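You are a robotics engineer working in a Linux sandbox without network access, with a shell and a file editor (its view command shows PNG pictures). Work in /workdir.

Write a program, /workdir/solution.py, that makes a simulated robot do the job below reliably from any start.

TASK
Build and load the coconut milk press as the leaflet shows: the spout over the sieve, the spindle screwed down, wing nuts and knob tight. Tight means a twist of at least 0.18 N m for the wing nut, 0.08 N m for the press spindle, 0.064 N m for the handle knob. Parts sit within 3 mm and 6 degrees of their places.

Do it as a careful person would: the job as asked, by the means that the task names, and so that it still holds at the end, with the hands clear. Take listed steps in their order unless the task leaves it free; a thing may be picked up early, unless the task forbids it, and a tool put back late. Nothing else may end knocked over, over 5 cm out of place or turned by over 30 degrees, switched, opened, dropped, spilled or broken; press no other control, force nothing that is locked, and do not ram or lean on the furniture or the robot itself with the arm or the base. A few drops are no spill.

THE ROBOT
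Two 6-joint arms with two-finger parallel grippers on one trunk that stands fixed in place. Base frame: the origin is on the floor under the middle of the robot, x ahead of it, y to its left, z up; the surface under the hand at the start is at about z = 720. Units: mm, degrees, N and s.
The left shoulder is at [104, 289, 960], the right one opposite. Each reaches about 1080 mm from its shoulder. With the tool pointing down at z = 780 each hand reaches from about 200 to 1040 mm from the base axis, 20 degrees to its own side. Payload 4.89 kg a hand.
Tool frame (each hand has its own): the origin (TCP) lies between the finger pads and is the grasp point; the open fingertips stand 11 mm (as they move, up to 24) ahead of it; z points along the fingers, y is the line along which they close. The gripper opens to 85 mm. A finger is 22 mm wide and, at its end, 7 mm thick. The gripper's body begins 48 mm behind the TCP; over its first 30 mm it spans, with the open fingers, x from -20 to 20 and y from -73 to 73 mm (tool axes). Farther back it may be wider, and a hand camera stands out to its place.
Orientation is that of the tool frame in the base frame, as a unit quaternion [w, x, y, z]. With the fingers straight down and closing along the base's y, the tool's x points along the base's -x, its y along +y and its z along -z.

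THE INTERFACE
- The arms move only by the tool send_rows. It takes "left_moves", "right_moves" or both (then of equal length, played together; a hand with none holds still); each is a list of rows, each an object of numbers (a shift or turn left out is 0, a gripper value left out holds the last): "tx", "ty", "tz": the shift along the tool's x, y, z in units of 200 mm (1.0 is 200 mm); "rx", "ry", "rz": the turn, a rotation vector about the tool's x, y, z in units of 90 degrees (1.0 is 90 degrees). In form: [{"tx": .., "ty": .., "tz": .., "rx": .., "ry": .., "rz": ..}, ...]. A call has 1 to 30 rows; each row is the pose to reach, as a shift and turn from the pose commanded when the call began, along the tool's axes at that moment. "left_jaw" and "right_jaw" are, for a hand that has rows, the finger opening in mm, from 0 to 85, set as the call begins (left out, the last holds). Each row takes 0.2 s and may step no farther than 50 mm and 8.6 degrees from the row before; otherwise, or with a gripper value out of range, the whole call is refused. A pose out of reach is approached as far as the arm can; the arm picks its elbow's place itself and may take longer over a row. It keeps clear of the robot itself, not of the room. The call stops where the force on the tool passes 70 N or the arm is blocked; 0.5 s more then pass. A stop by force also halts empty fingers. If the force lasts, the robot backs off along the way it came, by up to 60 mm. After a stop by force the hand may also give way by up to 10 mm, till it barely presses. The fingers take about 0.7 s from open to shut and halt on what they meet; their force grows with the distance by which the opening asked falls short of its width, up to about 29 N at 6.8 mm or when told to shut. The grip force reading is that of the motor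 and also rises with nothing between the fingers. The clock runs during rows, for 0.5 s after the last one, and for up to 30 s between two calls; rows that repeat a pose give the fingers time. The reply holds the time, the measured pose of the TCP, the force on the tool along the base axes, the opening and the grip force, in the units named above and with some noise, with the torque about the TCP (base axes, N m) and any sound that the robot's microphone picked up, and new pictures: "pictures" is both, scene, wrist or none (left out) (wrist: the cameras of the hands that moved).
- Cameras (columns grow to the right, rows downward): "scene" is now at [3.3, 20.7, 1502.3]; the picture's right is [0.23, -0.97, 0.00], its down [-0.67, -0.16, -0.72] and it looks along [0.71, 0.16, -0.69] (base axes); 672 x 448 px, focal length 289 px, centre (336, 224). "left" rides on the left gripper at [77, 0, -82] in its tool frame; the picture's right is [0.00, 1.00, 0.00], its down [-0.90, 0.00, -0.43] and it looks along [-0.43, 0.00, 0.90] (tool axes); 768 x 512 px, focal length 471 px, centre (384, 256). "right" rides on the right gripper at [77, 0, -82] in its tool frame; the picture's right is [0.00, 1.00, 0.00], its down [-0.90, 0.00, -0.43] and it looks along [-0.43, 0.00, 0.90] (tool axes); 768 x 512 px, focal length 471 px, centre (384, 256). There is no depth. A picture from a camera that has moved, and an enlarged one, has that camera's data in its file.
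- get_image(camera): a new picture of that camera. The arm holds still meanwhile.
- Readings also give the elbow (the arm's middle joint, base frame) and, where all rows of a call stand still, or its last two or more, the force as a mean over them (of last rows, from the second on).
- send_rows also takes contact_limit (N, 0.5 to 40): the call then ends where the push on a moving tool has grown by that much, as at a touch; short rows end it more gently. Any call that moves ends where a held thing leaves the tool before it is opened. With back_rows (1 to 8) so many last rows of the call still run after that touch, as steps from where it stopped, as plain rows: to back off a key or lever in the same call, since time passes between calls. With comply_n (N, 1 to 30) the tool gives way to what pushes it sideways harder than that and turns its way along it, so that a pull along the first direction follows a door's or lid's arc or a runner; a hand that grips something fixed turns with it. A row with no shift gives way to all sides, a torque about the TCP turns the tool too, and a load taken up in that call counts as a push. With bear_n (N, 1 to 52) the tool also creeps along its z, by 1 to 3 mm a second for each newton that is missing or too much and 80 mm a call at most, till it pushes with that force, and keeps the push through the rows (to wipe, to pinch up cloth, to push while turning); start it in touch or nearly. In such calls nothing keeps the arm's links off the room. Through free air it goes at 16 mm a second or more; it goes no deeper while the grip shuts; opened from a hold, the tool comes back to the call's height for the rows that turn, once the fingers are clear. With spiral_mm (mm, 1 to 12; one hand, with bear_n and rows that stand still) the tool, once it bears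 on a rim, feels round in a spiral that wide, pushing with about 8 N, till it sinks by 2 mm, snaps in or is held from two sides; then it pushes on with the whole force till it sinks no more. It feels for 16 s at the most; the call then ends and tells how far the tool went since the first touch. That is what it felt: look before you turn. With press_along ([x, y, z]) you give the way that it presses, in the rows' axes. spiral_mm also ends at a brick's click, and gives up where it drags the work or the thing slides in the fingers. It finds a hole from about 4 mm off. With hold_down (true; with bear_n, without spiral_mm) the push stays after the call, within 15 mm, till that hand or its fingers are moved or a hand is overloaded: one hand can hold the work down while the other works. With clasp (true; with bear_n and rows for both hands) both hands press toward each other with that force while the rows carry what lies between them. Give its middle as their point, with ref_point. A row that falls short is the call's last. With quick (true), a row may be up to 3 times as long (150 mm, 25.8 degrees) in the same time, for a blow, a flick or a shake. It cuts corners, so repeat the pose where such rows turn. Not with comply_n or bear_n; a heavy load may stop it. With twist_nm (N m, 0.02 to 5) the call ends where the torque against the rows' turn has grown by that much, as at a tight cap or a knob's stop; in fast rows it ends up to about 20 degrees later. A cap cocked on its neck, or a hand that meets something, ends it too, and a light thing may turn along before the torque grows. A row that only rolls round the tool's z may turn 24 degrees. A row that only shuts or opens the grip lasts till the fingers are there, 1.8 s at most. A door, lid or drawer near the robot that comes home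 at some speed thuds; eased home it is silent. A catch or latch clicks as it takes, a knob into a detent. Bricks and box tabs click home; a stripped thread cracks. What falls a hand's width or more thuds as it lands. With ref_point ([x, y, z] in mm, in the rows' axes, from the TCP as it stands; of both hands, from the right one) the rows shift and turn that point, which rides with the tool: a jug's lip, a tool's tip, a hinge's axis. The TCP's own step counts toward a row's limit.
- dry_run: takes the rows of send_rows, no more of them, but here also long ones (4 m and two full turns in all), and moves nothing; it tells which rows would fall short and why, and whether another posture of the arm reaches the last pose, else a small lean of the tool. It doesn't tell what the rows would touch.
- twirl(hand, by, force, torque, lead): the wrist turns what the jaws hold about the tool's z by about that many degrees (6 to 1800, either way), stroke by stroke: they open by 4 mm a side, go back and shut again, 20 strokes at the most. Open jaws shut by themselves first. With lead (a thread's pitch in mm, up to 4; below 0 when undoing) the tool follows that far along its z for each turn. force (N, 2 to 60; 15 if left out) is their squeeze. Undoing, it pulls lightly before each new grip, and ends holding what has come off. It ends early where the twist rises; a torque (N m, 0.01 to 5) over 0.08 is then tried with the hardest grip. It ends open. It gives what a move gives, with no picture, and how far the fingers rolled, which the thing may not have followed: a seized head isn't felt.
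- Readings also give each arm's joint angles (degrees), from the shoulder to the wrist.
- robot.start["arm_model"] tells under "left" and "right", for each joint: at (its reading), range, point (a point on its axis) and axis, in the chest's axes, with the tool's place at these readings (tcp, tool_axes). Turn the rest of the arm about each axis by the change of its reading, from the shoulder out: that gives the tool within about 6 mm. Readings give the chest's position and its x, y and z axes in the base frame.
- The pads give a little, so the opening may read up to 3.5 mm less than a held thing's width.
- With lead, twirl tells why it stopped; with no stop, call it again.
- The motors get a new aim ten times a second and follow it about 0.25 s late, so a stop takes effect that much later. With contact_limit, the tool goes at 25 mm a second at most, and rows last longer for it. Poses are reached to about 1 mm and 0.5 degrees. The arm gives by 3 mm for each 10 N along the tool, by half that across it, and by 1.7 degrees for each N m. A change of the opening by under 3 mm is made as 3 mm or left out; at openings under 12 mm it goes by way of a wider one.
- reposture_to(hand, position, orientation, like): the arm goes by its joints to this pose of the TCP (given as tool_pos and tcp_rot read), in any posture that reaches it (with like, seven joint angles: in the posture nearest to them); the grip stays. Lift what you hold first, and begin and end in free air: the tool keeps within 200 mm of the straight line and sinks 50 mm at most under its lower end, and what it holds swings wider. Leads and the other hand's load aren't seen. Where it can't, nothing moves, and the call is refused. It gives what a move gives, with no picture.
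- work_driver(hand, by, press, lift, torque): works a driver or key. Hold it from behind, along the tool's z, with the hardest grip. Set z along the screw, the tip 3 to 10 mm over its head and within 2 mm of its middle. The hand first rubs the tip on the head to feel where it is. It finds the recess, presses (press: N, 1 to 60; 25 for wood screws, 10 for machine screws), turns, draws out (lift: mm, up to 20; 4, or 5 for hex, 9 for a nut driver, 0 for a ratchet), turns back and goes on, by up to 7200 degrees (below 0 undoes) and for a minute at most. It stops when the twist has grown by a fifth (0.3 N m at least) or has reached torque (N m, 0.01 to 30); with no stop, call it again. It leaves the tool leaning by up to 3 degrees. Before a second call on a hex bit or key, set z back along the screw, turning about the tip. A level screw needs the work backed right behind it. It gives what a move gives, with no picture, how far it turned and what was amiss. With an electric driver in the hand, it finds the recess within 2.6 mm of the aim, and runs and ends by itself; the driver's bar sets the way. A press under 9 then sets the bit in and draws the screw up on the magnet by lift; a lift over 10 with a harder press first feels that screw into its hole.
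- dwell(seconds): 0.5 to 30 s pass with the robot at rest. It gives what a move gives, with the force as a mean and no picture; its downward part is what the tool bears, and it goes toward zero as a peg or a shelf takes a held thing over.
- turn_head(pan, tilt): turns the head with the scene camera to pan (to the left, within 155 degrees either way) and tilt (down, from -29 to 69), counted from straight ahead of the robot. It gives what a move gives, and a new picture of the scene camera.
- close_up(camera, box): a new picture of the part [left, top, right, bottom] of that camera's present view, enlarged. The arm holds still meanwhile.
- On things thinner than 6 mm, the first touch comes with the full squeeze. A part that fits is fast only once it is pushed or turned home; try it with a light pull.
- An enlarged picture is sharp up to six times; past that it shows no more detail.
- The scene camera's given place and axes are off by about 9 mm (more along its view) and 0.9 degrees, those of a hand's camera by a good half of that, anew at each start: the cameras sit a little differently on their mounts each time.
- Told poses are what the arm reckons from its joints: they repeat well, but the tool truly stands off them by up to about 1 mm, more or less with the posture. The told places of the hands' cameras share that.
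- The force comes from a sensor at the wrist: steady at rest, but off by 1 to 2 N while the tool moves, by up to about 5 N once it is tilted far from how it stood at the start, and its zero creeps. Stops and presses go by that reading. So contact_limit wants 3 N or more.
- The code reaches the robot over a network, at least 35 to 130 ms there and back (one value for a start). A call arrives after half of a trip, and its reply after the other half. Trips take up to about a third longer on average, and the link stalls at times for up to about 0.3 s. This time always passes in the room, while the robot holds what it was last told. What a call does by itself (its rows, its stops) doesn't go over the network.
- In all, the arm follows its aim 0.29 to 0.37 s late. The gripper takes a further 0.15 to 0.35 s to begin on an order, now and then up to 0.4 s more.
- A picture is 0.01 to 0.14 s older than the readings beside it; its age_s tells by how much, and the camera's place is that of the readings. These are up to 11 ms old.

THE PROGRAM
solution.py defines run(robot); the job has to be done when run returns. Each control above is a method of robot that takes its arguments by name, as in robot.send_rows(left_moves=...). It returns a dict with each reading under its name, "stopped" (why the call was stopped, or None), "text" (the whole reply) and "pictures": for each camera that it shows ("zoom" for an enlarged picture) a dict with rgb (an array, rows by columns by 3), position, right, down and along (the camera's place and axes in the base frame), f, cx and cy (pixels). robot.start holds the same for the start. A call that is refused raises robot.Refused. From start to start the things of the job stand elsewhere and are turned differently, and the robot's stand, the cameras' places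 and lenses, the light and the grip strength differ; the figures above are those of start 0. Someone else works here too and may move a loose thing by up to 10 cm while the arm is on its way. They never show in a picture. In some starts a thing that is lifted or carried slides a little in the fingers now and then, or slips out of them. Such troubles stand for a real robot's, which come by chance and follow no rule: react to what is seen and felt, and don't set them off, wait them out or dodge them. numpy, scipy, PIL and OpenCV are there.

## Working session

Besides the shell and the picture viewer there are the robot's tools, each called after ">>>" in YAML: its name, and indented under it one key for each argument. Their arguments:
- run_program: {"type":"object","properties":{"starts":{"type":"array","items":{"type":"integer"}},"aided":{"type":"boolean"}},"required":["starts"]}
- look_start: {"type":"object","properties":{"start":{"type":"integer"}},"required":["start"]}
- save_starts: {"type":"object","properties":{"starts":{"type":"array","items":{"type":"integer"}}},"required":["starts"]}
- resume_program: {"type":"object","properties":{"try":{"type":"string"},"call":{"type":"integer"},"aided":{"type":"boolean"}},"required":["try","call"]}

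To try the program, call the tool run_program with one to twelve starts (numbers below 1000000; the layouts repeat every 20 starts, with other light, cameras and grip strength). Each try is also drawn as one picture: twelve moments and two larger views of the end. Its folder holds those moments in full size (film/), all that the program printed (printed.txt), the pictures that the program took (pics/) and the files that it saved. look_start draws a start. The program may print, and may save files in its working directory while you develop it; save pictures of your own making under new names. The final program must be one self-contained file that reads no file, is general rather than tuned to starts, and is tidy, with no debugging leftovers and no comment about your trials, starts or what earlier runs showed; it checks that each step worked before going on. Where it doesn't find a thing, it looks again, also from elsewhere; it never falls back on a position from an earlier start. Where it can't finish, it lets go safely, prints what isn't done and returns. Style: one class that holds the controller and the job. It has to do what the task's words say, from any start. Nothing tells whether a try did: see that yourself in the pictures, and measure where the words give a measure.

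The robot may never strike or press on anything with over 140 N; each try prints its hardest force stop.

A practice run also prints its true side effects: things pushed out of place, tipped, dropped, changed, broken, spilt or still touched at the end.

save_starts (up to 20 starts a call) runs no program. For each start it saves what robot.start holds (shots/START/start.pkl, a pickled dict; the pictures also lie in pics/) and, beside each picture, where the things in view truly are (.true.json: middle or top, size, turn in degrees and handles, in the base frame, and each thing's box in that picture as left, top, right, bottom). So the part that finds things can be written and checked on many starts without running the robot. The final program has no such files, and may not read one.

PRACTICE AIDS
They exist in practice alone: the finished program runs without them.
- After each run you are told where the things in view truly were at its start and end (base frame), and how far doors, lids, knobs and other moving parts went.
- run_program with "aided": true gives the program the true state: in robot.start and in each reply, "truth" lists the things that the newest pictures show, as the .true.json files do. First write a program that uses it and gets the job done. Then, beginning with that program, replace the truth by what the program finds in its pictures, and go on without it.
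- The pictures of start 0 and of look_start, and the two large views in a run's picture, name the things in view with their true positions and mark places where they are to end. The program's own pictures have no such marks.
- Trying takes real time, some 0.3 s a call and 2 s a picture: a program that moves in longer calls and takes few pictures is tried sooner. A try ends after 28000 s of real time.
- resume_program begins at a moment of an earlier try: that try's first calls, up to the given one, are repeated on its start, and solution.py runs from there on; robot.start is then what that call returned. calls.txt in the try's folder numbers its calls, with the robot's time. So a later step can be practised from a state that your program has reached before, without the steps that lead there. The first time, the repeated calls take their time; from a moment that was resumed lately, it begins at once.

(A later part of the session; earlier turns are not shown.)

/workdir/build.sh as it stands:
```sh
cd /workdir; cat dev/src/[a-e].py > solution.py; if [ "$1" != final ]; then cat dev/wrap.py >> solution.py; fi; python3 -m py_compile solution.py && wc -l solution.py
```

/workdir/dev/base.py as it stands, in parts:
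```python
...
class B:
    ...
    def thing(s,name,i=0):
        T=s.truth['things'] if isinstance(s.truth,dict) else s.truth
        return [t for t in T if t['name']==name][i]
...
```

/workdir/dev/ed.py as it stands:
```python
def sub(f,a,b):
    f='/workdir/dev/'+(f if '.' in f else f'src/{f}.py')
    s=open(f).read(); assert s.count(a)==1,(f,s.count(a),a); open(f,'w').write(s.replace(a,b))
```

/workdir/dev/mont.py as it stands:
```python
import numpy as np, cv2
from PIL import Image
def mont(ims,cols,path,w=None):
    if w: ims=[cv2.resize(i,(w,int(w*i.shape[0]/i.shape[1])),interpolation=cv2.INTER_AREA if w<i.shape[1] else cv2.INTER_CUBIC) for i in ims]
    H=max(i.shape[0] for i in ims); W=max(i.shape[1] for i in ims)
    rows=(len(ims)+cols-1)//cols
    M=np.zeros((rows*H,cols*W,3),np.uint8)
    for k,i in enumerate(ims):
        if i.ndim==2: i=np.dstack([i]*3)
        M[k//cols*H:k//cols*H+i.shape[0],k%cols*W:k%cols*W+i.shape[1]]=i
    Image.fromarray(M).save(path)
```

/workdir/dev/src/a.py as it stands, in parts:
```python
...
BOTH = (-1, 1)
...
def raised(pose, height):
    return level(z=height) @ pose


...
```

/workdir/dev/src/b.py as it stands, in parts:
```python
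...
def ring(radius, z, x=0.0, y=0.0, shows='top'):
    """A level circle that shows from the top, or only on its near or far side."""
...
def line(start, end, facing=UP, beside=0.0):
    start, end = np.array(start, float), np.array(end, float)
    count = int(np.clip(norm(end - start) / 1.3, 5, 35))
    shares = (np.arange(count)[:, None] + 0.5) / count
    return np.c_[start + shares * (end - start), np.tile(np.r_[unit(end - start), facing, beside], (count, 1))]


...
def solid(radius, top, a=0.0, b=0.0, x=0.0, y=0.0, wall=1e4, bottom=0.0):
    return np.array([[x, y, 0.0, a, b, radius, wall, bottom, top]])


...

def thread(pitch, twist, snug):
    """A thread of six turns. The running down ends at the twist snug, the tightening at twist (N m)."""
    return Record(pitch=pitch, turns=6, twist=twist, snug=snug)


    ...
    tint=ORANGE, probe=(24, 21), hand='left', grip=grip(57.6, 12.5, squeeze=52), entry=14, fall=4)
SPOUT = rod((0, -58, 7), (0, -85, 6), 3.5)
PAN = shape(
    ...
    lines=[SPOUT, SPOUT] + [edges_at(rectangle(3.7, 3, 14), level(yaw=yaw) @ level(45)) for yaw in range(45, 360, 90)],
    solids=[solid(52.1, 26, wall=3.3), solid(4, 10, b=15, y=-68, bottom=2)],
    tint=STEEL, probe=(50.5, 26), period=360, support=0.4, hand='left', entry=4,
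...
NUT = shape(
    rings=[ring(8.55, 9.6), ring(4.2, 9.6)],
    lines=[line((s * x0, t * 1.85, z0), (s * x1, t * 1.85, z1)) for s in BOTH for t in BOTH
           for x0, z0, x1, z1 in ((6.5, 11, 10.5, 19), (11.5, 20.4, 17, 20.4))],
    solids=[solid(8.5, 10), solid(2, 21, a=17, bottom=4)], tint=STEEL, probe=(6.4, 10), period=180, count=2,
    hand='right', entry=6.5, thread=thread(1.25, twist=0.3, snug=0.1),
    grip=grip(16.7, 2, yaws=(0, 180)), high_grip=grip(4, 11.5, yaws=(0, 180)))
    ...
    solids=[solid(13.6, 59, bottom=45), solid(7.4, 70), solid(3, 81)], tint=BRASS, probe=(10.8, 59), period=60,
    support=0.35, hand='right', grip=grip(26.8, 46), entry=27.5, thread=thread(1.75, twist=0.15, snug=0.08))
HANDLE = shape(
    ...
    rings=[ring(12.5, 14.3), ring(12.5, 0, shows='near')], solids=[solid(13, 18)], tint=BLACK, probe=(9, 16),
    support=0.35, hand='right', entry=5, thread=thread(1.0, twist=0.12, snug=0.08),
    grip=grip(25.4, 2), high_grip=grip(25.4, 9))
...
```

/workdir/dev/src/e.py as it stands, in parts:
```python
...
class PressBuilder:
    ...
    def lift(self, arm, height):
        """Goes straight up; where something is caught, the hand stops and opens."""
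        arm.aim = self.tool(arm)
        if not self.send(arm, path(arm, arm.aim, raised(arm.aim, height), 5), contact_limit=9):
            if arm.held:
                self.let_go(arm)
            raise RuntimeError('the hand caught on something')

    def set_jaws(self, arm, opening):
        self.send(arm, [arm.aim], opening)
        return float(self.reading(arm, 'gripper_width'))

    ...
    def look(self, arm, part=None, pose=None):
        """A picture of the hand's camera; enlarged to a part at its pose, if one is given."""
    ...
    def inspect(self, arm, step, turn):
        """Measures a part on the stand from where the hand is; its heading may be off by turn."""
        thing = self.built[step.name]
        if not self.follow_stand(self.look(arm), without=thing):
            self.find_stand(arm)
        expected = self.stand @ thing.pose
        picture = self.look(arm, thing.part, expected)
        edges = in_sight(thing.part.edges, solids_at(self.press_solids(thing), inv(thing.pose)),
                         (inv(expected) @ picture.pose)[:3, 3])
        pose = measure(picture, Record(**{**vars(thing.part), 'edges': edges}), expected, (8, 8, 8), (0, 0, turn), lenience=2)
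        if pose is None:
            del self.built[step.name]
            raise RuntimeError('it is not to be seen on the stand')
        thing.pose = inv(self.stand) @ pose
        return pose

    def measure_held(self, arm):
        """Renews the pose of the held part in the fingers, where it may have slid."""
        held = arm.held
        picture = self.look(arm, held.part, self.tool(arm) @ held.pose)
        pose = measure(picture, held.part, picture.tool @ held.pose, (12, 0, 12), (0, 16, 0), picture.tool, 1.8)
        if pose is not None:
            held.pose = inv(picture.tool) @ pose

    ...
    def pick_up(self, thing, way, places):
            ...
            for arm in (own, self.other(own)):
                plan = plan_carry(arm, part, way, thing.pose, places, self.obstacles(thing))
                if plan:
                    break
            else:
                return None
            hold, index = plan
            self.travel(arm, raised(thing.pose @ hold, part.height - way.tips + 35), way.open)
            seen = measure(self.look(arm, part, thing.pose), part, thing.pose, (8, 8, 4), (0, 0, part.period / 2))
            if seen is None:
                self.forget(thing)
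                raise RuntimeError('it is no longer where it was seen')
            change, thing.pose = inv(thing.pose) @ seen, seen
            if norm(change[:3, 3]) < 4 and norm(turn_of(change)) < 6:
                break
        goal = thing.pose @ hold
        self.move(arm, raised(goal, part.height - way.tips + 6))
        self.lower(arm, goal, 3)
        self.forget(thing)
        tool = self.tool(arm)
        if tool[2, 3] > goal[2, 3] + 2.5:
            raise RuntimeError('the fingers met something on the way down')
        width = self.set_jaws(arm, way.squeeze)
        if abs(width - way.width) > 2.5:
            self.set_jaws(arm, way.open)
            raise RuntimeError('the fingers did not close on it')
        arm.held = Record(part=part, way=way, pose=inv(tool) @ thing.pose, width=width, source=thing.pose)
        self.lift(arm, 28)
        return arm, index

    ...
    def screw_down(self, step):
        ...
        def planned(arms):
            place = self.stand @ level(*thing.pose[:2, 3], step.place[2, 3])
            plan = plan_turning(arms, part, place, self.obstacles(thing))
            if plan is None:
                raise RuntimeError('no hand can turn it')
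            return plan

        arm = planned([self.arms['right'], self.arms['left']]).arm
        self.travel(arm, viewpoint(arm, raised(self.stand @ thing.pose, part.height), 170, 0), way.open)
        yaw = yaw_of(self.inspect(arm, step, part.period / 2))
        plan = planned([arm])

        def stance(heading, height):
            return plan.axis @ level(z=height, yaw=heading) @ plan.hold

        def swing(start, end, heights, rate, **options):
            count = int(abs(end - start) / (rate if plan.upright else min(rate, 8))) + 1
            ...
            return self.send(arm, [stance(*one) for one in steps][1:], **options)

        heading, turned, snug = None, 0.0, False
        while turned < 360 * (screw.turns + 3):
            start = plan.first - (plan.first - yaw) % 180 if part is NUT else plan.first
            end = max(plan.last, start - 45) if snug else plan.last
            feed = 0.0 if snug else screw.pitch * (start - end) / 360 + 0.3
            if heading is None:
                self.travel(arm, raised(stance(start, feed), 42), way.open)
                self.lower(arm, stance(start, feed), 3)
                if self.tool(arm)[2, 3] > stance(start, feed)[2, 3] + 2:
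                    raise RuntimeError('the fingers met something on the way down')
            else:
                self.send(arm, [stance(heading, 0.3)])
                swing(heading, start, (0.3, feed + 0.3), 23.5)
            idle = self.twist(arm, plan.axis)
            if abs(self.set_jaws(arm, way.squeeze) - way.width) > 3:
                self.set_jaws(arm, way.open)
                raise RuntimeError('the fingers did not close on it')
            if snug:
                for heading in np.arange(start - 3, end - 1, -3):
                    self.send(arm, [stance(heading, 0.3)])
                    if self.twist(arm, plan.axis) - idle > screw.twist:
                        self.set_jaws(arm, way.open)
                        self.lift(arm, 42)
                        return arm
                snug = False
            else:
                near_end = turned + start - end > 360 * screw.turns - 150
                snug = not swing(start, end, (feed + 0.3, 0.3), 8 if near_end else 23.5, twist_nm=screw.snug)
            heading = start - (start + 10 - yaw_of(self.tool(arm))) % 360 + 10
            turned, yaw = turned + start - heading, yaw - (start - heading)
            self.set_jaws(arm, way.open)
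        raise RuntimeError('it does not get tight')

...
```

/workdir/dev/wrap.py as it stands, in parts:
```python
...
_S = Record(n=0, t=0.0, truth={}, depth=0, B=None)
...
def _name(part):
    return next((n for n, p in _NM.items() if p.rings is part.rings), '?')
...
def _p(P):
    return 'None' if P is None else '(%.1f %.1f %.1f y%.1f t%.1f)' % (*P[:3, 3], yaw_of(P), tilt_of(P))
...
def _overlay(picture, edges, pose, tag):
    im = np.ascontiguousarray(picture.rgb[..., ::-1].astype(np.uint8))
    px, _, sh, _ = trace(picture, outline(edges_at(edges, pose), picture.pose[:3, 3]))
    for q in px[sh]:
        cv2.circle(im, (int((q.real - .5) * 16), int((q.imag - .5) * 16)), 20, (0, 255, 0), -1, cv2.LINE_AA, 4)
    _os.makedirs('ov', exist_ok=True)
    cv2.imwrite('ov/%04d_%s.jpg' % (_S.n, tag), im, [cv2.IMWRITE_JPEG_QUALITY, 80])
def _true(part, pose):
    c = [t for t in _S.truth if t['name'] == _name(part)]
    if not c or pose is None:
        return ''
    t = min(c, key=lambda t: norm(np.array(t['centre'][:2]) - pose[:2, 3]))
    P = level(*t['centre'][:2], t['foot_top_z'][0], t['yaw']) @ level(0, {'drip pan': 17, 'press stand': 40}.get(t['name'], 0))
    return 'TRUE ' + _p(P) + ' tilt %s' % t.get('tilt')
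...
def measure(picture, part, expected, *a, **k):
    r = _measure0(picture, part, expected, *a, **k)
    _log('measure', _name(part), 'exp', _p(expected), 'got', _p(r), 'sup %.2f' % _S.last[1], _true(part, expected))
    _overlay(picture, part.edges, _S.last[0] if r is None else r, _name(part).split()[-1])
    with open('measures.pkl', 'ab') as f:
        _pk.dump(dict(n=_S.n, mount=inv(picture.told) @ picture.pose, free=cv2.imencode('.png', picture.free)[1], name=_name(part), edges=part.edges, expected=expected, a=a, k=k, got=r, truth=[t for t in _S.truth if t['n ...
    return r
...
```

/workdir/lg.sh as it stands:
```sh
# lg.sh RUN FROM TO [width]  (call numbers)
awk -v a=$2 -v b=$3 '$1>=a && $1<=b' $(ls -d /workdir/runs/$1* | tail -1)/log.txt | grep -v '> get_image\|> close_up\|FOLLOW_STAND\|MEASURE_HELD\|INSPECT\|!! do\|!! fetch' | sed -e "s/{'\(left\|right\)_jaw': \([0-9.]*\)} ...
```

View /workdir/v/a.png

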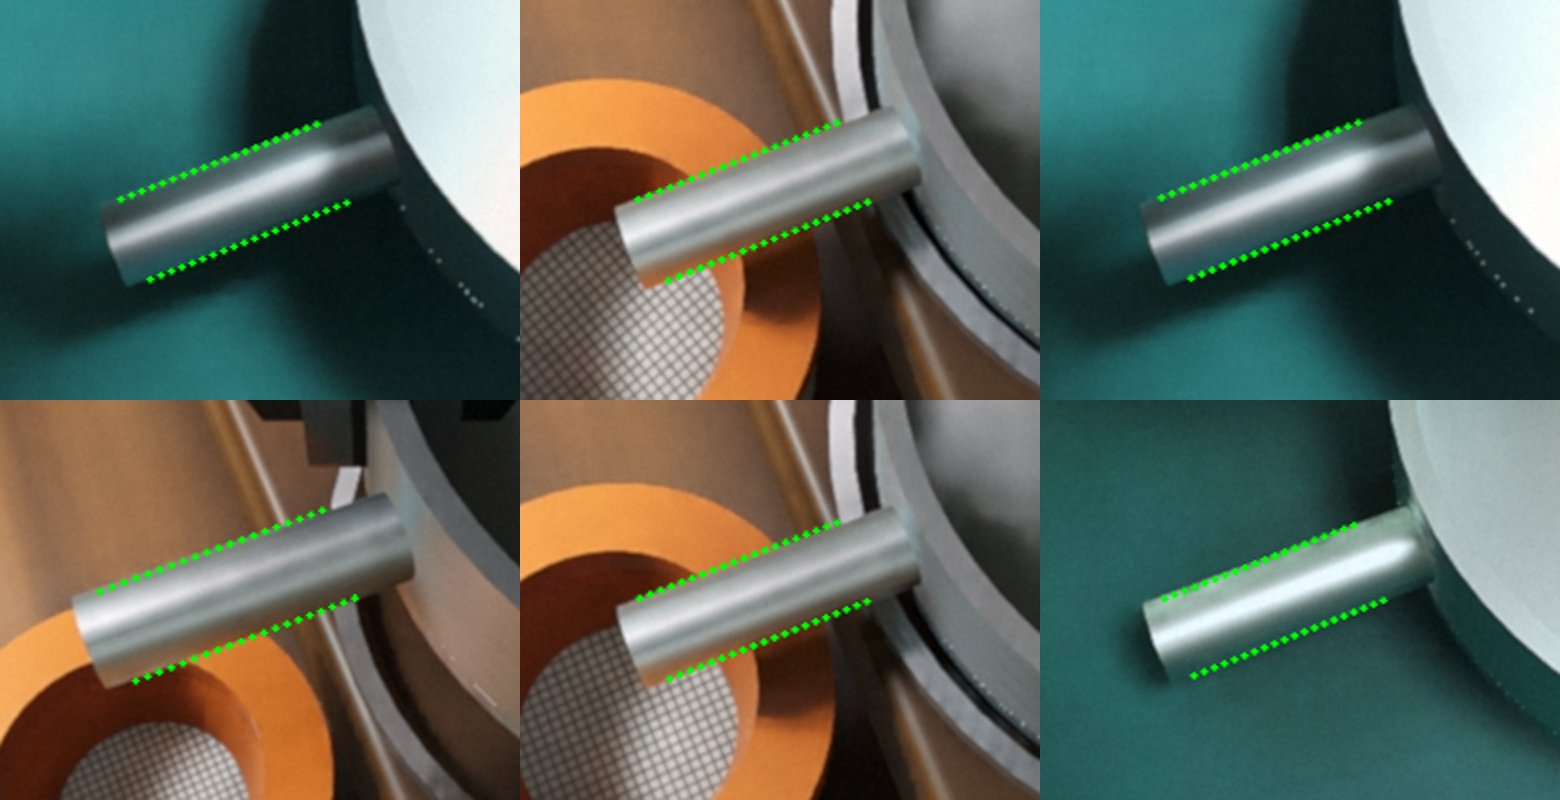

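```bash
cd /workdir/dev; cat > /tmp/e1.py <<'E'
from ed import sub
sub('b',"SPOUT = rod((0, -58, 7), (0, -85, 6), 3.5)","SPOUT = rod((0, -56, 12), (0, -85, 11.2), 5)")
sub('b',"solid(4, 10, b=15, y=-68, bottom=2)","solid(5, 17, b=15, y=-68, bottom=6)")
sub('b',"""    rings=[ring(8.55, 9.6), ring(4.2, 9.6)],
    lines=[line((s * x0, t * 1.85, z0), (s * x1, t * 1.85, z1)) for s in BOTH for t in BOTH
           for x0, z0, x1, z1 in ((6.5, 11, 10.5, 19), (11.5, 20.4, 17, 20.4))],""","""    rings=[ring(8.55, 9.65), ring(4.3, 9.65)],
    lines=[line((s * x0, t * 1.9, z0), (s * x1, t * 1.9, z1)) for s in BOTH for t in BOTH
           for x0, z0, x1, z1 in ((6.5, 11, 10.5, 19), (11.5, 19.6, 17, 19.6))],""")
sub('b','''def thread(pitch, twist, snug):
    """A thread of six turns. The running down ends at the twist snug, the tightening at twist (N m)."""
    return Record(pitch=pitch, turns=6, twist=twist, snug=snug)''','''def thread(pitch, twist, snug, opening):
    """A thread of six turns. The running down ends at the twist snug, the tightening at twist (N m).
    With this opening the fingers swing back clear of the part."""
    return Record(pitch=pitch, turns=6, twist=twist, snug=snug, open=opening)''')
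sub('b',"thread(1.25, twist=0.3, snug=0.1)","thread(1.25, twist=0.3, snug=0.1, opening=48)")
sub('b',"thread(1.75, twist=0.15, snug=0.08)","thread(1.75, twist=0.15, snug=0.08, opening=37)")
sub('b',"thread(1.0, twist=0.12, snug=0.08)","thread(1.0, twist=0.12, snug=0.08, opening=36)")
sub('e',"""        pose = measure(picture, Record(**{**vars(thing.part), 'edges': edges}), expected, (8, 8, 8), (0, 0, turn), lenience=2)
        if pose is None:""","""        pose, support = measure(picture, Record(**{**vars(thing.part), 'edges': edges}), expected, (8, 8, 8), (0, 0, turn))
        if support < 0.28:""")
sub('e',"""        pose = measure(picture, held.part, picture.tool @ held.pose, (12, 0, 12), (0, 16, 0), picture.tool, 1.8)
        if pose is not None:""","""        pose, support = measure(picture, held.part, picture.tool @ held.pose, (12, 0, 12), (0, 16, 0), picture.tool)
        if support > 0.3:""")
sub('e',"""            seen = measure(self.look(arm, part, thing.pose), part, thing.pose, (8, 8, 4), (0, 0, part.period / 2))
            if seen is None:""","""            picture = self.look(arm, part, thing.pose)
            seen, support = measure(picture, part, thing.pose, (8, 8, 4), (0, 0, part.period / 2))
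            if support < part.support:""")
sub('e',"part.height), 170, 0), way.open)","part.height), 170, 0), screw.open)")
sub('e',"raised(stance(start, feed), 42), way.open)","raised(stance(start, feed), 42), screw.open)")
sub('e',"""way.width) > 3:
                self.set_jaws(arm, way.open)""","""way.width) > 3:
                self.set_jaws(arm, screw.open)""")
sub('e',"""                        self.set_jaws(arm, way.open)
                        self.lift(arm, 42)""","""                        self.set_jaws(arm, screw.open)
                        self.lift(arm, 42)""")
sub('e',"""yaw - (start - heading)
            self.set_jaws(arm, way.open)""","""yaw - (start - heading)
            self.set_jaws(arm, screw.open)""")
sub('wrap.py',"""'got', _p(r), 'sup %.2f' % _S.last[1], _true(part, expected))
    _overlay(picture, part.edges, _S.last[0] if r is None else r, _name(part).split()[-1])""","""'got', _p(r[0]), 'sup %.2f' % r[1], _true(part, expected))
    _overlay(picture, part.edges, r[0], _name(part).split()[-1])""")
E
python3 /tmp/e1.py 2>&1 || PYTHONPATH=. python3 /tmp/e1.py; cd ..; bash build.sh; cd dev; timeout 550 python3 t_meas.py 026,027 pan nut
```

```text
Traceback (most recent call last):
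  File "/tmp/e1.py", line 1, in <module>
    from ed import sub
ModuleNotFoundError: No module named 'ed'
1300 solution.py
BAD 027/21:68 drip pan hover sup 0.74 err [0.7 1.1 0.3] yaw -90 tilt 1/1 exp err [1.1 1.4 0. ]
BAD 027/21:72 drip pan hover sup 0.67 err [1.3 1.2 0.5] yaw 90 tilt 1/1 exp err [0.9 1.3 0. ]
BAD 027/21:78 drip pan held sup 0.23 err [0.5 1.  0.9] yaw 87 tilt 0/1 exp err [-1.1  0.8  0.9]
BAD 027/21:85 drip pan held sup 0.17 err [0.3 4.6 9.3] yaw 85 tilt 0/16 exp err [ 0.2 -0.5  9.3]
BAD 027/21:92 drip pan held sup 0.29 err [ 3.7 -3.2 15.1] yaw 89 tilt 11/22 exp err [ 0.9 -1.5 14.5]
BAD 027/21:99 drip pan held sup 0.16 err [ 0.1 -0.7  8.8] yaw 89 tilt 0/23 exp err [-0.5 -1.1  8.8]
BAD 027/21:108 drip pan hover sup 0.54 err [1.9 1.2 4.6] yaw -8 tilt 5/5 exp err [-4.1  2.   1. ]
BAD 027/21:115 drip pan hover sup 0.38 err [2.7 0.1 5.3] yaw -0 tilt 1/5 exp err [1.4 0.7 1. ]
BAD 027/21:117 drip pan hover sup 0.61 err [2.2 1.4 4.8] yaw 0 tilt 4/5 exp err [0.6 1.7 3.4]
BAD 027/21:119 drip pan hover sup 0.67 err [2.3 1.4 4.6] yaw 0 tilt 5/5 exp err [2.8 2.4 3.5]
BAD 027/21:125 drip pan held sup 0.20 err [-0.1  1.4  2.4] yaw 90 tilt 0/3 exp err [-1.8  0.8  2.4]
BAD 027/21:132 drip pan held sup 0.17 err [-3.2  2.   9. ] yaw 89 tilt 0/15 exp err [-0.5 -1.1  8.9]
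BAD 027/21:139 drip pan stand sup 0.42 err [1.9 0.6 1.9] yaw 74 tilt 3/3 exp err [-4.9  2.4 -0.2]
BAD 027/21:192 coconut bundle stand sup 0.57 err [ 2.1  0.6 -1.4] yaw 0 tilt 0/3 exp err [ 3.3  0.7 -1.4]
BAD 027/23:180 wing nut held sup 0.41 err [ 0.5 -4.9 -8.2] yaw 3 tilt 0/14 exp err [ 0.3 -4.6 -8.2]
BAD 027/23:403 wing nut stand sup 0.84 err [-1.5  0.8  2.8] yaw -1 tilt 0/0 exp err [-1.3  0.8  2.8]
BAD 027/23:502 wing nut stand sup 0.84 err [-1.5  0.9  2.7] yaw -1 tilt 0/0 exp err [-1.3  1.   2.7]
BAD 027/33:125 coconut bundle held sup 0.70 err [-1.  -0.2  2.8] yaw 0 tilt 0/0 exp err [-0.1  0.6  2.8]
BAD 027/33:180 wing nut held sup 0.84 err [-1.6  0.2  2.6] yaw 1 tilt 11/11 exp err [ 1.9  0.3 -1.8]
BAD 027/33:198 wing nut held sup 0.61 err [ 2.3  0.  -2.7] yaw -0 tilt 0/10 exp err [ 2.3  0.1 -2.7]
BAD 027/33:216 wing nut held sup 0.88 err [-2.6  0.7  3.7] yaw -1 tilt 12/11 exp err [-0.5  0.2  2.4]
BAD 027/33:234 wing nut held sup 0.73 err [ 2.5 -0.1 -3.2] yaw 0 tilt 0/6 exp err [ 2.5 -0.5 -3.2]
BAD 027/33:256 wing nut stand sup 0.33 err [18.7  6.7 14.4] yaw 1 tilt 0/51 exp err [15.6  4.8 14.4]
bundle held n4 min 0.64 t0.2; bundle hover n4 min 0.74 t0.1; bundle stand n4 min 0.50 t0.1; nut held n12 min 0.76 t0.2; nut hover n7 min 0.81 t0.3; nut stand n6 min 0.80 t0.4; pan held n9 min 0.54 t0.2; pan hover n10 min 0.64 t1.8; pan stand n4 min 0.63 t0.3
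```

```bash
cd /workdir; bash lg.sh 027_start33 166 262 200
```

```text
 166 269.4 stand True (776.7 -85.1 719.7 y-176.4) sup 0.72 TRUE (777.8 -84.9 720.0 y-176.0)
 167 269.4 measure cross beam exp (776.7 -85.1 884.7 y3.6) got (777.0 -85.2 884.7 y3.5) sup 0.85 TRUE (777.0 -85.0 885.0 y-177.0)
 167 269.4 DO first wing nut
 167 269.4 FETCH first wing nut
 167 269.4 SURVEY right
 168 272.2 > r 8 jaw85.0 [656.1 -350.3 1031.3] j7=-0 w=85.2 F[-0.4 -0.1 -0.3] T[0.04 -0.04 0.04] 
 169 272.2 loose nut (605.6 -440.3 724.0 y-5.3) nut (562.6 -392.0 724.0 y-11.5) spindle (706.4 -268.4 724.0 y25.0) handle (733.0 -403.4 724.0 y81.9) knob (692.3 -353.4 724.0 y-0.0) tray (699.0 -354.5 
 169 272.2 PICK_UP wing nut
 170 275.9 > r 7 jaw26.7 [606.2 -440.1 804.4] j7=-11 w=26.8 F[-0.6 -0.3 -0.4] T[0.06 -0.10 0.03] 
 171 275.9 measure wing nut exp (605.6 -440.3 724.0 y-5.3) got (606.0 -440.8 724.0 y-4.5) sup 0.83 TRUE (606.0 -441.0 724.0 y-5.0)
 172 277.4 > r 2 [605.9 -440.9 774.8] j7=-12 w=26.4 F[-0.4 -0.7 -0.4] T[0.09 -0.07 0.03] 
 173 279.9 > r 9 cl4 [606.2 -441.1 751.1] j7=-12 w=26.4 F[-0.4 -0.6 -0.1] T[0.07 -0.07 0.01] 
 174 281.4 > r 1 jaw0.0 [606.2 -440.9 751.1] j7=-12 w=16.8 F[-0.2 -0.7 -0.6] T[0.08 -0.03 0.02] 
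 175 283.3 > r 6 cl9 [605.9 -440.8 778.5] j7=-12 w=16.8 F[-0.5 -0.3 -0.8] T[0.04 -0.07 0.01] 
 175 283.3 PUT_IN right first wing nut
 176 286.4 > r 12 [863.5 -80.0 967.9] j7=-5 w=16.8 F[-0.6 -0.6 -1.1] T[0.08 -0.09 0.00] 
 177 286.4 measure wing nut exp (863.3 -79.7 941.0 y18.9 t0.3) got (868.3 -77.8 936.4 y18.3 t10.8) sup 0.63 TRUE (864.0 -80.0 940.0 y18.0) tilt 1
 177 286.4 held [-5.2 0.4 31.7] [-0.9 169.0 -0.8]
 178 286.4 stand True (776.8 -84.9 719.6 y-176.4) sup 0.68 TRUE (777.8 -84.9 720.0 y-176.0)
 178 286.4 !! put_in it lies badly in the fingers
 178 286.4 CLEAR_HANDS
 178 286.4 SET_DOWN right
 179 289.9 > r 12 [607.1 -439.7 785.3] j7=-11 w=16.8 F[0.5 -0.6 -0.8] T[0.08 0.12 0.01] 
 180 289.9 measure wing nut exp (605.9 -439.7 753.2 y-4.3 t0.2) got (604.1 -439.6 754.9 y-4.3 t7.5) sup 0.68 TRUE (604.0 -440.0 755.0 y-5.0) tilt 11
 180 289.9 held [-3.0 0.4 30.4] [-0.8 176.4 -0.7]
 181 291.2 > r 2 [605.2 -440.7 782.3] j7=-12 w=16.8 F[-0.2 -0.3 -0.8] T[0.06 -0.02 0.02] 
 182 294.3 > r 12 cl4 [604.9 -441.0 753.0] j7=-12 w=16.8 F[-0.1 -0.4 -0.6] T[0.06 -0.03 0.01] 
 183 295.6 > r 1 jaw26.7 [604.9 -441.0 753.0] j7=-12 w=27.2 F[-0.1 0.0 -0.5] T[0.00 -0.02 0.02] 
 184 297.7 > r 7 cl9 [604.9 -440.9 786.5] j7=-12 w=27.2 F[0.0 -0.8 -0.9] T[0.10 -0.01 0.01] 
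 185 300.1 > r 9 cl9 [605.2 -441.5 826.5] j7=-12 w=27.2 F[-0.1 -0.6 -0.7] T[0.09 0.00 0.02] 
 185 300.1 DO first wing nut
 185 300.1 FETCH first wing nut
 185 300.1 SURVEY right
 186 302.2 > r 7 jaw85.0 [657.4 -350.1 1030.9] j7=-0 w=85.2 F[-0.6 -1.0 -0.4] T[0.13 -0.10 0.03] 
 187 302.2 loose nut (603.3 -440.8 724.0 y-4.9) nut (562.9 -392.2 724.0 y-11.2) spindle (706.5 -268.6 724.0 y19.3) handle (733.2 -403.7 724.0 y81.9) knob (692.5 -353.6 724.0 y-0.0) tray (699.2 -354.8 
 187 302.2 PICK_UP wing nut
 188 305.9 > r 7 jaw26.7 [603.3 -440.0 803.9] j7=-11 w=26.4 F[-0.6 -0.2 -0.6] T[0.01 -0.08 0.01] 
 189 305.9 measure wing nut exp (603.3 -440.8 724.0 y-4.9) got (603.6 -441.2 724.0 y-4.4) sup 0.84 TRUE (604.0 -441.0 724.0 y-5.0)
 190 307.3 > r 2 [603.7 -440.8 775.2] j7=-12 w=26.4 F[-0.5 -0.5 -0.6] T[0.08 -0.08 0.02] 
 191 309.8 > r 9 cl4 [604.0 -442.1 750.3] j7=-12 w=26.4 F[-0.3 -0.6 -0.4] T[0.08 -0.06 0.03] 
 192 311.1 > r 1 jaw0.0 [604.0 -442.1 750.2] j7=-12 w=16.8 F[-0.4 -0.2 -0.4] T[0.02 -0.08 0.03] 
 193 313.0 > r 6 cl9 [603.6 -441.9 778.5] j7=-12 w=16.8 F[-0.2 -0.2 -1.2] T[0.00 -0.03 0.02] 
 193 313.0 PUT_IN right first wing nut
 194 317.0 > r 12 [864.7 -80.5 966.3] j7=-5 w=16.8 F[-0.2 -0.8 -0.9] T[0.10 -0.03 0.01] 
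 195 317.0 measure wing nut exp (863.7 -80.0 940.1 y18.7 t0.1) got (869.3 -78.6 934.4 y17.6 t9.8) sup 0.59 TRUE (865.0 -81.0 940.0 y18.0)
 195 317.0 held [-5.3 0.4 32.0] [-1.8 170.3 0.8]
 196 317.0 stand True (776.6 -85.0 719.5 y-176.4) sup 0.69 TRUE (777.8 -84.9 720.0 y-176.0)
 196 317.0 !! put_in it lies badly in the fingers
 196 317.0 CLEAR_HANDS
 196 317.0 SET_DOWN right
 197 321.3 > r 16 [603.5 -442.2 786.5] j7=-13 w=16.8 F[0.3 -0.7 -0.5] T[0.12 0.05 0.00] 
 198 321.3 measure wing nut exp (603.3 -441.9 754.3 y-4.3) got (601.8 -441.9 756.0 y-4.2 t4.0) sup 0.59 TRUE (601.0 -442.0 757.0 y-4.0) tilt 10
 198 321.3 held [-3.5 0.4 30.5] [-1.7 174.3 0.6]
 199 323.4 > r 2 [603.5 -440.5 782.4] j7=-12 w=16.8 F[0.1 -0.7 -0.5] T[0.11 0.04 0.02] 
 200 326.5 > r 12 cl4 [603.0 -441.7 753.0] j7=-13 w=16.8 F[0.2 -0.6 -0.3] T[0.10 0.03 0.03] 
 201 328.2 > r 1 jaw26.7 [603.0 -441.6 753.0] j7=-13 w=27.2 F[0.0 -0.4 -0.3] T[0.06 0.01 0.04] 
 202 330.3 > r 7 cl9 [603.0 -442.0 787.2] j7=-13 w=27.2 F[0.5 -0.8 -0.4] T[0.10 0.07 0.01] 
 203 332.8 > r 9 cl9 [602.7 -441.7 826.6] j7=-13 w=27.2 F[0.3 -0.3 -0.9] T[0.03 0.05 0.04] 
 203 332.8 DO first wing nut
 203 332.8 FETCH first wing nut
 203 332.8 SURVEY right
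 204 334.9 > r 7 jaw85.0 [656.8 -351.3 1032.6] j7=-0 w=85.2 F[-0.4 -0.5 -0.5] T[0.06 -0.08 0.00] 
 205 334.9 loose nut (599.5 -441.3 724.0 y-3.9) nut (562.9 -392.3 724.0 y-11.7) spindle (706.7 -268.8 724.0 y25.6) handle (733.3 -403.7 724.0 y81.9) knob (692.4 -353.7 724.0 y-0.0) tray (699.3 -354.8 
 205 334.9 PICK_UP wing nut
 206 338.6 > r 7 jaw26.7 [599.8 -442.5 804.4] j7=-13 w=26.4 F[0.0 0.0 -0.5] T[-0.02 0.01 0.01] 
 207 338.6 measure wing nut exp (599.5 -441.3 724.0 y-3.9) got (599.8 -441.5 724.0 y-4.7) sup 0.75 TRUE (600.0 -442.0 724.0 y-4.0)
 208 340.0 > r 2 [600.2 -441.1 775.0] j7=-12 w=26.4 F[-0.3 -0.2 -0.1] T[0.03 -0.03 0.01] 
 209 342.4 > r 9 cl4 [599.8 -441.5 750.5] j7=-12 w=26.4 F[-0.5 -0.7 0.1] T[0.12 -0.05 0.03] 
 210 343.7 > r 1 jaw0.0 [599.8 -441.5 750.4] j7=-12 w=16.8 F[-0.5 -0.4 -0.1] T[0.08 -0.04 0.03] 
 211 345.6 > r 6 cl9 [599.6 -442.0 777.8] j7=-12 w=16.8 F[-0.3 -0.2 -0.5] T[0.04 -0.04 0.02] 
 211 345.6 PUT_IN right first wing nut
 212 348.7 > r 12 [865.0 -79.9 966.9] j7=-4 w=16.8 F[-0.1 -0.7 -0.6] T[0.10 -0.04 0.02] 
 213 348.7 measure wing nut exp (864.6 -79.7 941.0 y18.5 t0.2) got (866.6 -79.2 940.5 y18.7 t11.2) sup 0.59 TRUE (865.0 -80.0 940.0 y19.0)
 213 348.7 held [-2.0 -0.0 27.0] [0.7 168.9 -0.1]
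 214 348.7 stand True (776.7 -84.9 719.8 y-176.4) sup 0.68 TRUE (777.8 -84.9 720.0 y-176.0)
 214 348.7 !! put_in it lies badly in the fingers
 214 348.7 CLEAR_HANDS
 214 348.7 SET_DOWN right
 215 352.5 > r 12 [603.5 -441.8 780.2] j7=-10 w=16.8 F[0.8 -0.6 -0.7] T[0.12 0.14 0.01] 
 216 352.5 measure wing nut exp (600.5 -441.8 753.4 y-4.6 t0.3) got (598.9 -441.4 754.0 y-4.7 t10.9) sup 0.79 TRUE (601.0 -442.0 751.0 y-4.0) tilt 11
 216 352.5 held [-0.4 0.2 26.8] [-0.9 -180.0 1.4]
 217 353.9 > r 3 [599.7 -441.8 779.7] j7=-11 w=16.8 F[0.1 -0.3 -0.6] T[0.02 0.02 0.02] 
 218 356.8 > r 12 cl4 [599.1 -440.8 750.4] j7=-11 w=16.8 F[-0.3 -0.5 -0.2] T[0.07 -0.05 0.05] STOP row 11 touch
 219 358.1 > r 1 jaw26.7 [599.1 -440.8 750.4] j7=-10 w=27.2 F[-0.3 -0.6 -0.2] T[0.08 -0.04 0.04] 
 220 360.1 > r 7 cl9 [599.1 -441.1 784.6] j7=-10 w=27.2 F[0.0 -0.5 -0.5] T[0.06 0.00 0.01] 
 221 362.6 > r 9 cl9 [599.5 -440.7 824.6] j7=-10 w=27.2 F[0.1 -0.3 -0.8] T[0.04 0.00 0.01] 
 221 362.6 DO first wing nut
 221 362.6 FETCH first wing nut
 221 362.6 SURVEY right
 222 364.7 > r 7 jaw85.0 [657.1 -351.7 1031.4] j7=-0 w=84.8 F[-0.5 -0.6 -0.7] T[0.08 -0.08 0.00] 
 223 364.7 loose nut (599.1 -441.1 724.0 y-4.7) nut (563.0 -392.2 724.0 y-11.4) spindle (706.8 -268.7 724.0 y25.6) handle (733.4 -403.7 724.0 y81.9) knob (692.6 -353.8 724.0 y-0.0) tray (699.5 -354.7 
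 223 364.7 PICK_UP wing nut
 224 368.4 > r 7 jaw26.7 [599.0 -441.1 804.4] j7=-12 w=26.4 F[0.1 -0.4 -0.4] T[0.08 0.00 0.04] 
 225 368.4 measure wing nut exp (599.1 -441.1 724.0 y-4.7) got (599.2 -441.4 724.0 y-4.2) sup 0.84 TRUE (600.0 -442.0 724.0 y-5.0)
 226 369.9 > r 2 [600.2 -441.3 775.1] j7=-13 w=26.4 F[-0.3 -0.6 -0.2] T[0.11 -0.05 0.03] 
 227 372.4 > r 9 cl4 [599.1 -441.3 750.0] j7=-12 w=26.4 F[-0.4 -0.5 -0.3] T[0.07 -0.06 0.01] 
 228 373.9 > r 1 jaw0.0 [599.1 -441.3 750.0] j7=-12 w=16.8 F[-0.4 -0.5 -0.3] T[0.05 -0.06 0.01] 
 229 375.8 > r 6 cl9 [598.7 -441.3 778.2] j7=-12 w=16.8 F[-0.3 -0.1 -1.2] T[0.03 -0.02 0.00] 
 229 375.8 PUT_IN right first wing nut
 230 378.9 > r 12 [865.5 -79.8 965.6] j7=-4 w=16.8 F[-0.5 -0.5 -0.7] T[0.08 -0.09 0.02] 
 231 378.9 measure wing nut exp (865.3 -80.1 940.0 y18.6 t0.4) got (870.1 -78.3 934.5 y18.4 t5.7) sup 0.56 TRUE (866.0 -80.0 939.0 y18.0) tilt 1
 231 378.9 held [-5.3 0.1 31.4] [-0.3 173.9 -1.1]
 232 378.9 stand True (776.7 -84.9 719.7 y-176.4) sup 0.68 TRUE (777.8 -84.9 720.0 y-176.0)
 232 378.9 !! put_in it lies badly in the fingers
 232 378.9 CLEAR_HANDS
 232 378.9 SET_DOWN right
 233 383.2 > r 16 [596.4 -440.1 784.3] j7=-12 w=16.8 F[0.1 -0.7 -0.3] T[0.12 0.02 0.01] 
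 234 383.2 measure wing nut exp (598.5 -440.5 752.8 y-4.4 t0.4) got (595.3 -440.2 757.2 y-5.3 t3.9) sup 0.71 TRUE (596.0 -440.0 756.0 y-5.0) tilt 6
 234 383.2 held [-1.6 0.2 27.4] [-1.7 178.1 -1.6]
 235 384.5 > r 2 [599.4 -441.1 779.0] j7=-13 w=16.8 F[0.0 -0.6 0.0] T[0.11 0.01 0.02] 
 236 387.6 > r 12 cl4 [598.3 -441.2 750.3] j7=-13 w=16.8 F[0.1 -0.5 0.5] T[0.07 -0.01 0.01] STOP row 12 touch
 237 388.9 > r 1 jaw26.7 [598.3 -441.2 750.3] j7=-13 w=27.2 F[0.1 -0.4 0.0] T[0.06 0.02 0.01] 
 238 391.0 > r 7 cl9 [598.1 -441.1 784.0] j7=-13 w=27.2 F[-0.1 -0.5 -0.9] T[0.08 0.00 0.01] 
 239 393.4 > r 9 cl9 [597.9 -440.9 824.1] j7=-13 w=27.2 F[-0.1 -0.7 -0.6] T[0.08 0.00 0.02] 
 239 393.4 DO first wing nut
 239 393.4 FETCH first wing nut
 239 393.4 SURVEY right
 240 395.5 > r 7 jaw85.0 [657.3 -351.0 1032.1] j7=0 w=85.2 F[-0.3 -0.5 -0.9] T[0.07 -0.05 -0.02] 
 241 395.5 loose nut (597.6 -440.8 724.0 y-4.3) nut (563.0 -392.1 724.0 y-11.5) spindle (706.8 -268.5 724.0 y19.4) handle (733.4 -403.5 724.0 y81.9) knob (692.6 -353.4 724.0 y-0.0) tray (699.5 -354.5 
 241 395.5 PICK_UP wing nut
 242 399.2 > r 7 jaw26.7 [598.1 -441.2 804.0] j7=-12 w=26.4 F[-0.3 -0.1 -0.1] T[0.01 -0.04 0.02] 
 243 399.2 measure wing nut exp (597.6 -440.8 724.0 y-4.3) got (597.8 -441.4 724.0 y-3.4) sup 0.83 TRUE (598.0 -442.0 724.0 y-4.0)
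 244 400.6 > r 2 [597.9 -441.2 775.1] j7=-13 w=26.4 F[-0.5 -0.3 0.0] T[0.06 -0.06 0.00] 
 245 403.1 > r 9 cl4 [597.8 -441.1 749.9] j7=-13 w=26.4 F[-0.1 -0.6 -0.3] T[0.06 -0.01 0.01] 
 246 404.4 > r 1 jaw0.0 [597.7 -441.1 749.8] j7=-13 w=16.8 F[-0.1 -0.7 -0.3] T[0.08 0.01 0.02] 
 247 406.2 > r 6 cl9 [597.7 -441.2 778.1] j7=-13 w=16.8 F[-0.1 -0.7 -1.2] T[0.12 -0.02 0.02] 
 247 406.2 PUT_IN right first wing nut
 248 409.4 > r 12 [862.7 -78.6 966.9] j7=-5 w=16.8 F[-0.5 -0.9 -0.4] T[0.11 -0.08 -0.01] 
 249 409.4 measure wing nut exp (862.2 -78.9 941.6 y18.9 t0.4) got (868.7 -76.3 933.4 y18.8 t11.4) sup 0.30 TRUE (863.0 -79.0 941.0 y18.0)
 249 409.4 held [-6.8 -0.0 34.1] [-0.1 -168.6 1.0]
 250 409.4 stand True (776.6 -84.9 719.7 y-176.4) sup 0.67 TRUE (777.8 -84.9 720.0 y-176.0)
 251 411.0 > r 3 [851.3 -83.8 952.6] j7=-4 w=16.8 F[-0.9 0.0 -0.7] T[-0.02 -0.14 -0.02] 
 252 413.7 > r 10 cl4 [851.8 -82.7 939.2] j7=-5 w=16.8 F[-1.0 -0.5 2.2] T[0.12 -0.22 0.00] 
 253 415.0 > r 1 jaw26.7 [851.9 -83.0 937.9] j7=-5 w=27.2 F[-1.1 -0.4 -0.3] T[0.03 -0.18 0.00] 
 254 417.9 > r 11 cl9 [851.8 -82.9 991.8] j7=-5 w=27.2 F[-1.1 -0.1 -0.8] T[0.02 -0.16 -0.01] 
 254 417.9 CHECK right first wing nut
 255 417.9 stand True (776.8 -84.8 719.9 y-176.4) sup 0.76 TRUE (777.8 -84.9 720.0 y-176.0)
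 256 417.9 measure wing nut exp (864.6 -79.2 908.4 y18.6) got (865.7 -70.6 900.8 y9.6 t0.6) sup 0.29 TRUE (849.0 -84.0 894.0 y19.0) tilt 51
 256 417.9 !! check it sits 11.5 mm and 1 degrees off
 256 417.9 CLEAR_HANDS
 257 420.7 > r 9 cl9 [852.1 -82.9 1031.8] j7=-5 w=27.2 F[-1.3 -0.1 -0.8] T[0.02 -0.23 -0.02] 
 257 420.7 PARK left
 258 421.8 > l 2 jaw85.0 [559.4 560.1 1080.1] j7=-31 w=84.8 F[-0.7 0.9 -0.9] T[-0.14 -0.10 0.00] 
 258 421.8 PARK right
 259 425.3 > r 14 jaw85.0 [559.9 -559.8 1081.6] j7=-31 w=85.2 F[0.2 -0.3 -0.6] T[0.06 0.03 0.02] 
 259 425.3 END cpu 39
```

View /workdir/v/a.png

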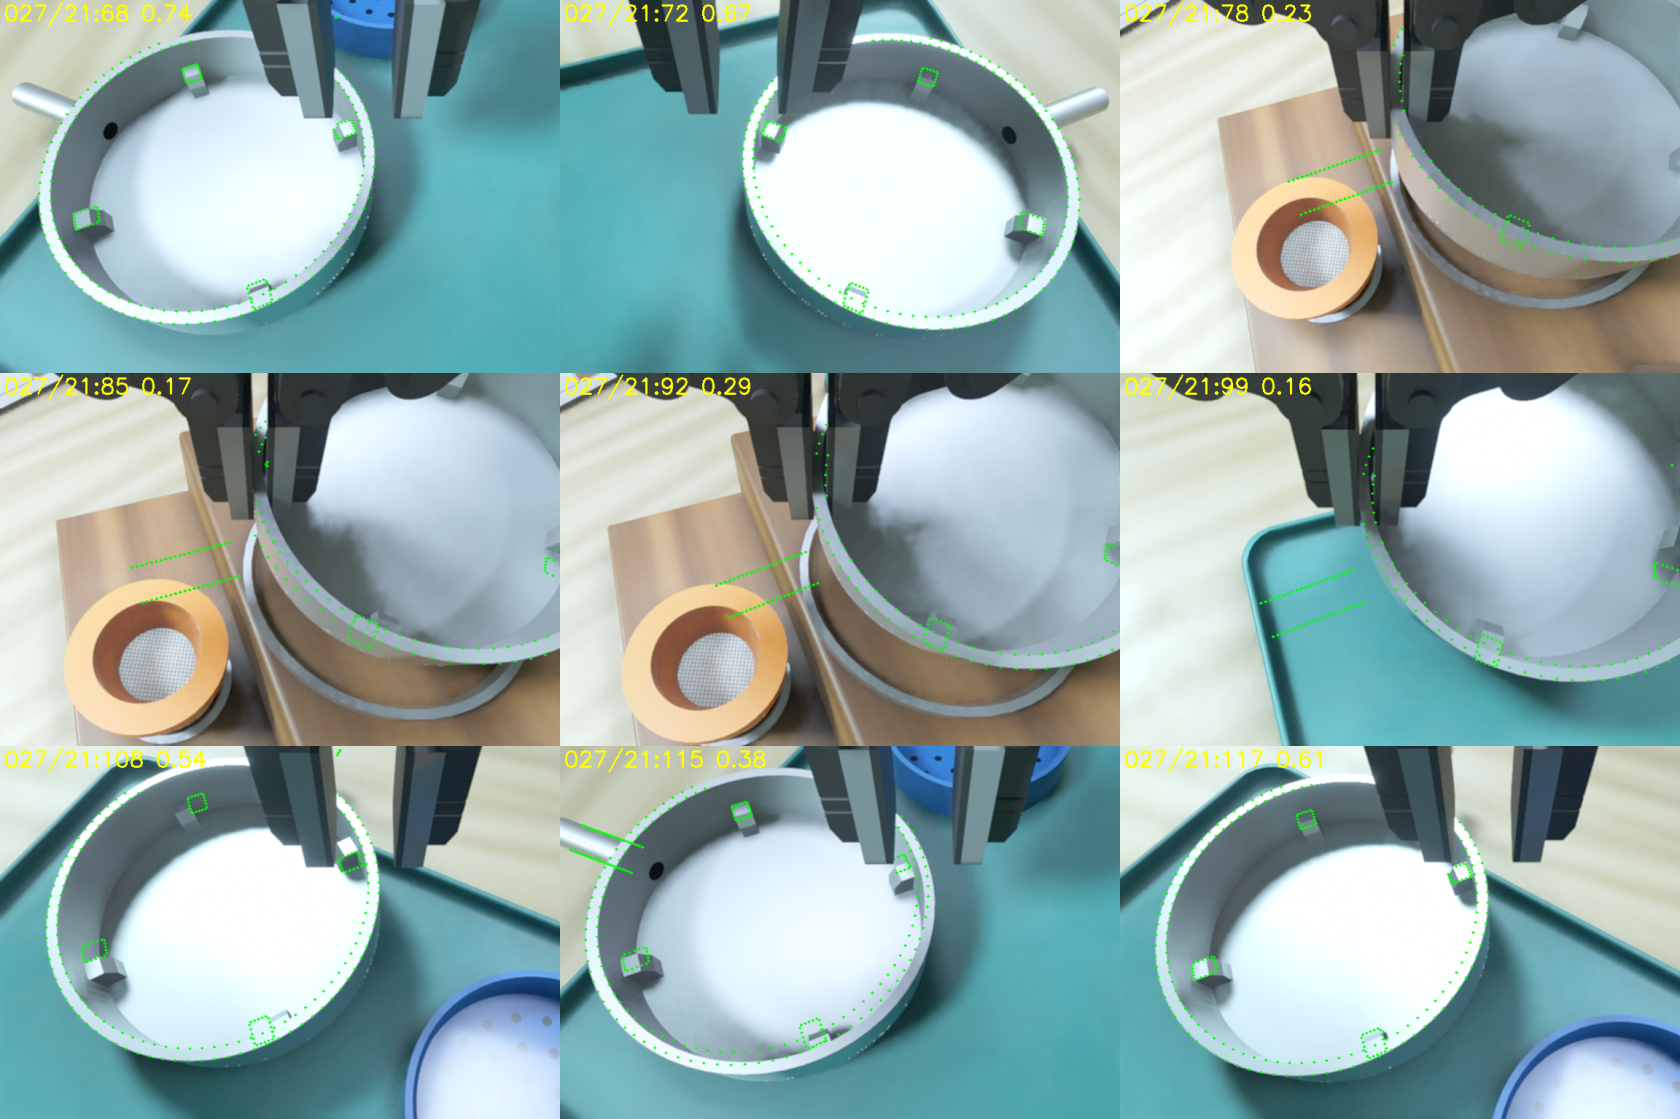

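```bash
cd /workdir/dev; cat t_det.py; cat data.py; ls ../runs | tr '\n' ' '
```

```text
import time,pickle,sys
exec(''.join(open(f'/workdir/dev/src/{k}.py').read() for k in 'abc'))
from data import *
sv=pickle.load(open('ba3.pkl','rb')); X=sv['X']; prior=sv['prior']
mnt=lambda s,h:frame(X[('mount',s,h)][:3],X[('mount',s,h)][3:])
NM={'catch beaker':BEAKER,'milk sieve':SIEVE,'drip pan':PAN,'strainer dish':DISH,'press cylinder':CYLINDER,'coconut bundle':BUNDLE,'wooden plunger':PLUNGER,'cross beam':BEAM,'turning handle':HANDLE,'wing nut':NUT,'press spindle':SPINDLE,'handle knob':KNOB,'press stand':STAND}
def pic(s,e):
    p=develop(e['pic'],mnt(s,e['hand']))
    for sd in BOTH:
        f=finger_points(e['jaw'],sd); blank_out(p,carry(e['tool'],f[f[:,2]>-40]))
    return p
from mont import mont
def over(p,raw,edges,pose,crop=None):
    im=raw.copy(); px,_,sh,_=trace(p,edges_at(edges,pose))
    if crop:
        c=project(p,pose[:3,3]+[0,0,10]); k=200/(crop*pixels_per_mm(p,pose[:3,3]))
        im=cv2.warpAffine(im,np.array([[k,0,200-k*(c.real-.5)],[0,k,200-k*(c.imag-.5)]]),(400,400),flags=cv2.INTER_CUBIC); px=(px-c)*k+200.5+200.5j
    for q in px[sh]: cv2.circle(im,(int((q.real-.5)*16),int((q.imag-.5)*16)),18,(0,255,0),-1,cv2.LINE_AA,4)
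    return im
if __name__=='__main__':
  bad=[]
  for P in NM.values(): P.support=.3
  R={};T={}
  for s in [int(a) for a in sys.argv[1:]] or sorted(RUNS):
    L=load(s)
    for e in L:
        if not(e['tag'].startswith('tray') or e['tag']=='stand0'): continue
        h=e['hand']; p=pic(s,e)
        for n,part in NM.items():
            if (n=='press stand')!=(e['tag']=='stand0') or getattr(part,'hand',h)!=h: continue
            tr=[prior[k]@level(*X[k]) for k in prior if k[1]==s and k[2]==h and k[3]==n]
            if not tr: continue
            mid=level(780,tr[0][1,3]+30,722)
            fl=lambda P:min(tr,key=lambda t:apart(t,P))[2,3]
            t0=time.time(); F=[f for f in detect(p,part,mid,280,fl) if f[0,3]<970][:part.count+1]; T.setdefault(n,[]).append(time.time()-t0)
            vis=[t for t in tr if (lambda q:q[2].sum()/q[3].sum()>.8)(trace(p,edges_at(part.edges,t)))]
            r=R.setdefault(n,dict(hit=[],miss=[],false=[],yaw=[]))
            for t in vis:
                m=[f for f in F if apart(f,t)<3]
                if m:
                    r['hit'].append(fit(p,part.edges,m[0],(1,1,0,0,0,0))[1])
                    if part.period: r['yaw'].append(abs(wrap(yaw_of(m[0])-yaw_of(t),part.period)))
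                    if part.period and r['yaw'][-1]>4: bad.append(over(p,e['pic']['rgb'],part.edges,m[0],100 if part is PAN else 30))
                else: bad.append(over(p,e['pic']['rgb'],part.edges,t,100)); r['miss'].append((s,e['tag'],round(fit(p,part.edges,t,(1,1,0,0,0,1))[1],2)))
            for i,f in enumerate(F):
                if min(apart(f,t) for t in tr)>15: r['false'].append((s,e['tag'],i,f[:2,3].round().tolist(),round(float(fit(p,part.edges,f,(1,1,0,0,0,0))[1]),2)))
  for n,r in R.items(): print(n,'hits',len(r['hit']),'sup',np.percentile(r['hit'],[0,20,50]).round(2),'yawmax %.1f'%max(r['yaw']+[0]),'t %.1f'%np.mean(T[n]),'MISS',r['miss'][:5],'FALSE',len(r['false']),sorted(r['false'],key=lambda f:-f[-1])[:3])
  if bad: mont(bad[:8],4,'/workdir/v/a.png')
import pickle, glob, cv2, numpy as np
RUNS={int(p.split('start')[1].split('/')[0]):p for p in glob.glob('/workdir/runs/02[23]_start*/log.pkl')}
_c={}
def load(s):
    if s not in _c:
        _c.clear()
        L=pickle.load(open(RUNS[s],'rb'))
        for e in L: e['pic']['rgb']=cv2.imdecode(e['pic']['rgb'],1)
        _c[s]=L
    return _c[s]
002_start1 003_start0 004_start0 005_start0 006_start0 007_start12 008_start12 009_start7 010_start0 011_start7 012_start7 013_start7 014_start7 015_start7 016_start7 017_start7 018_start7 019_start7 020_start7 021_start20 021_start21 021_start22 021_start23 021_start24 021_start25 021_start26 021_start27 021_start28 021_start32 021_start35 021_start38 022_start20 023_start21 023_start22 023_start24 023_start25 023_start27 023_start28 023_start32 023_start35 023_start37 023_start38 024_start23 025_start23 026_start21 026_start23 026_start33 027_start21 027_start23 027_start33 
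```

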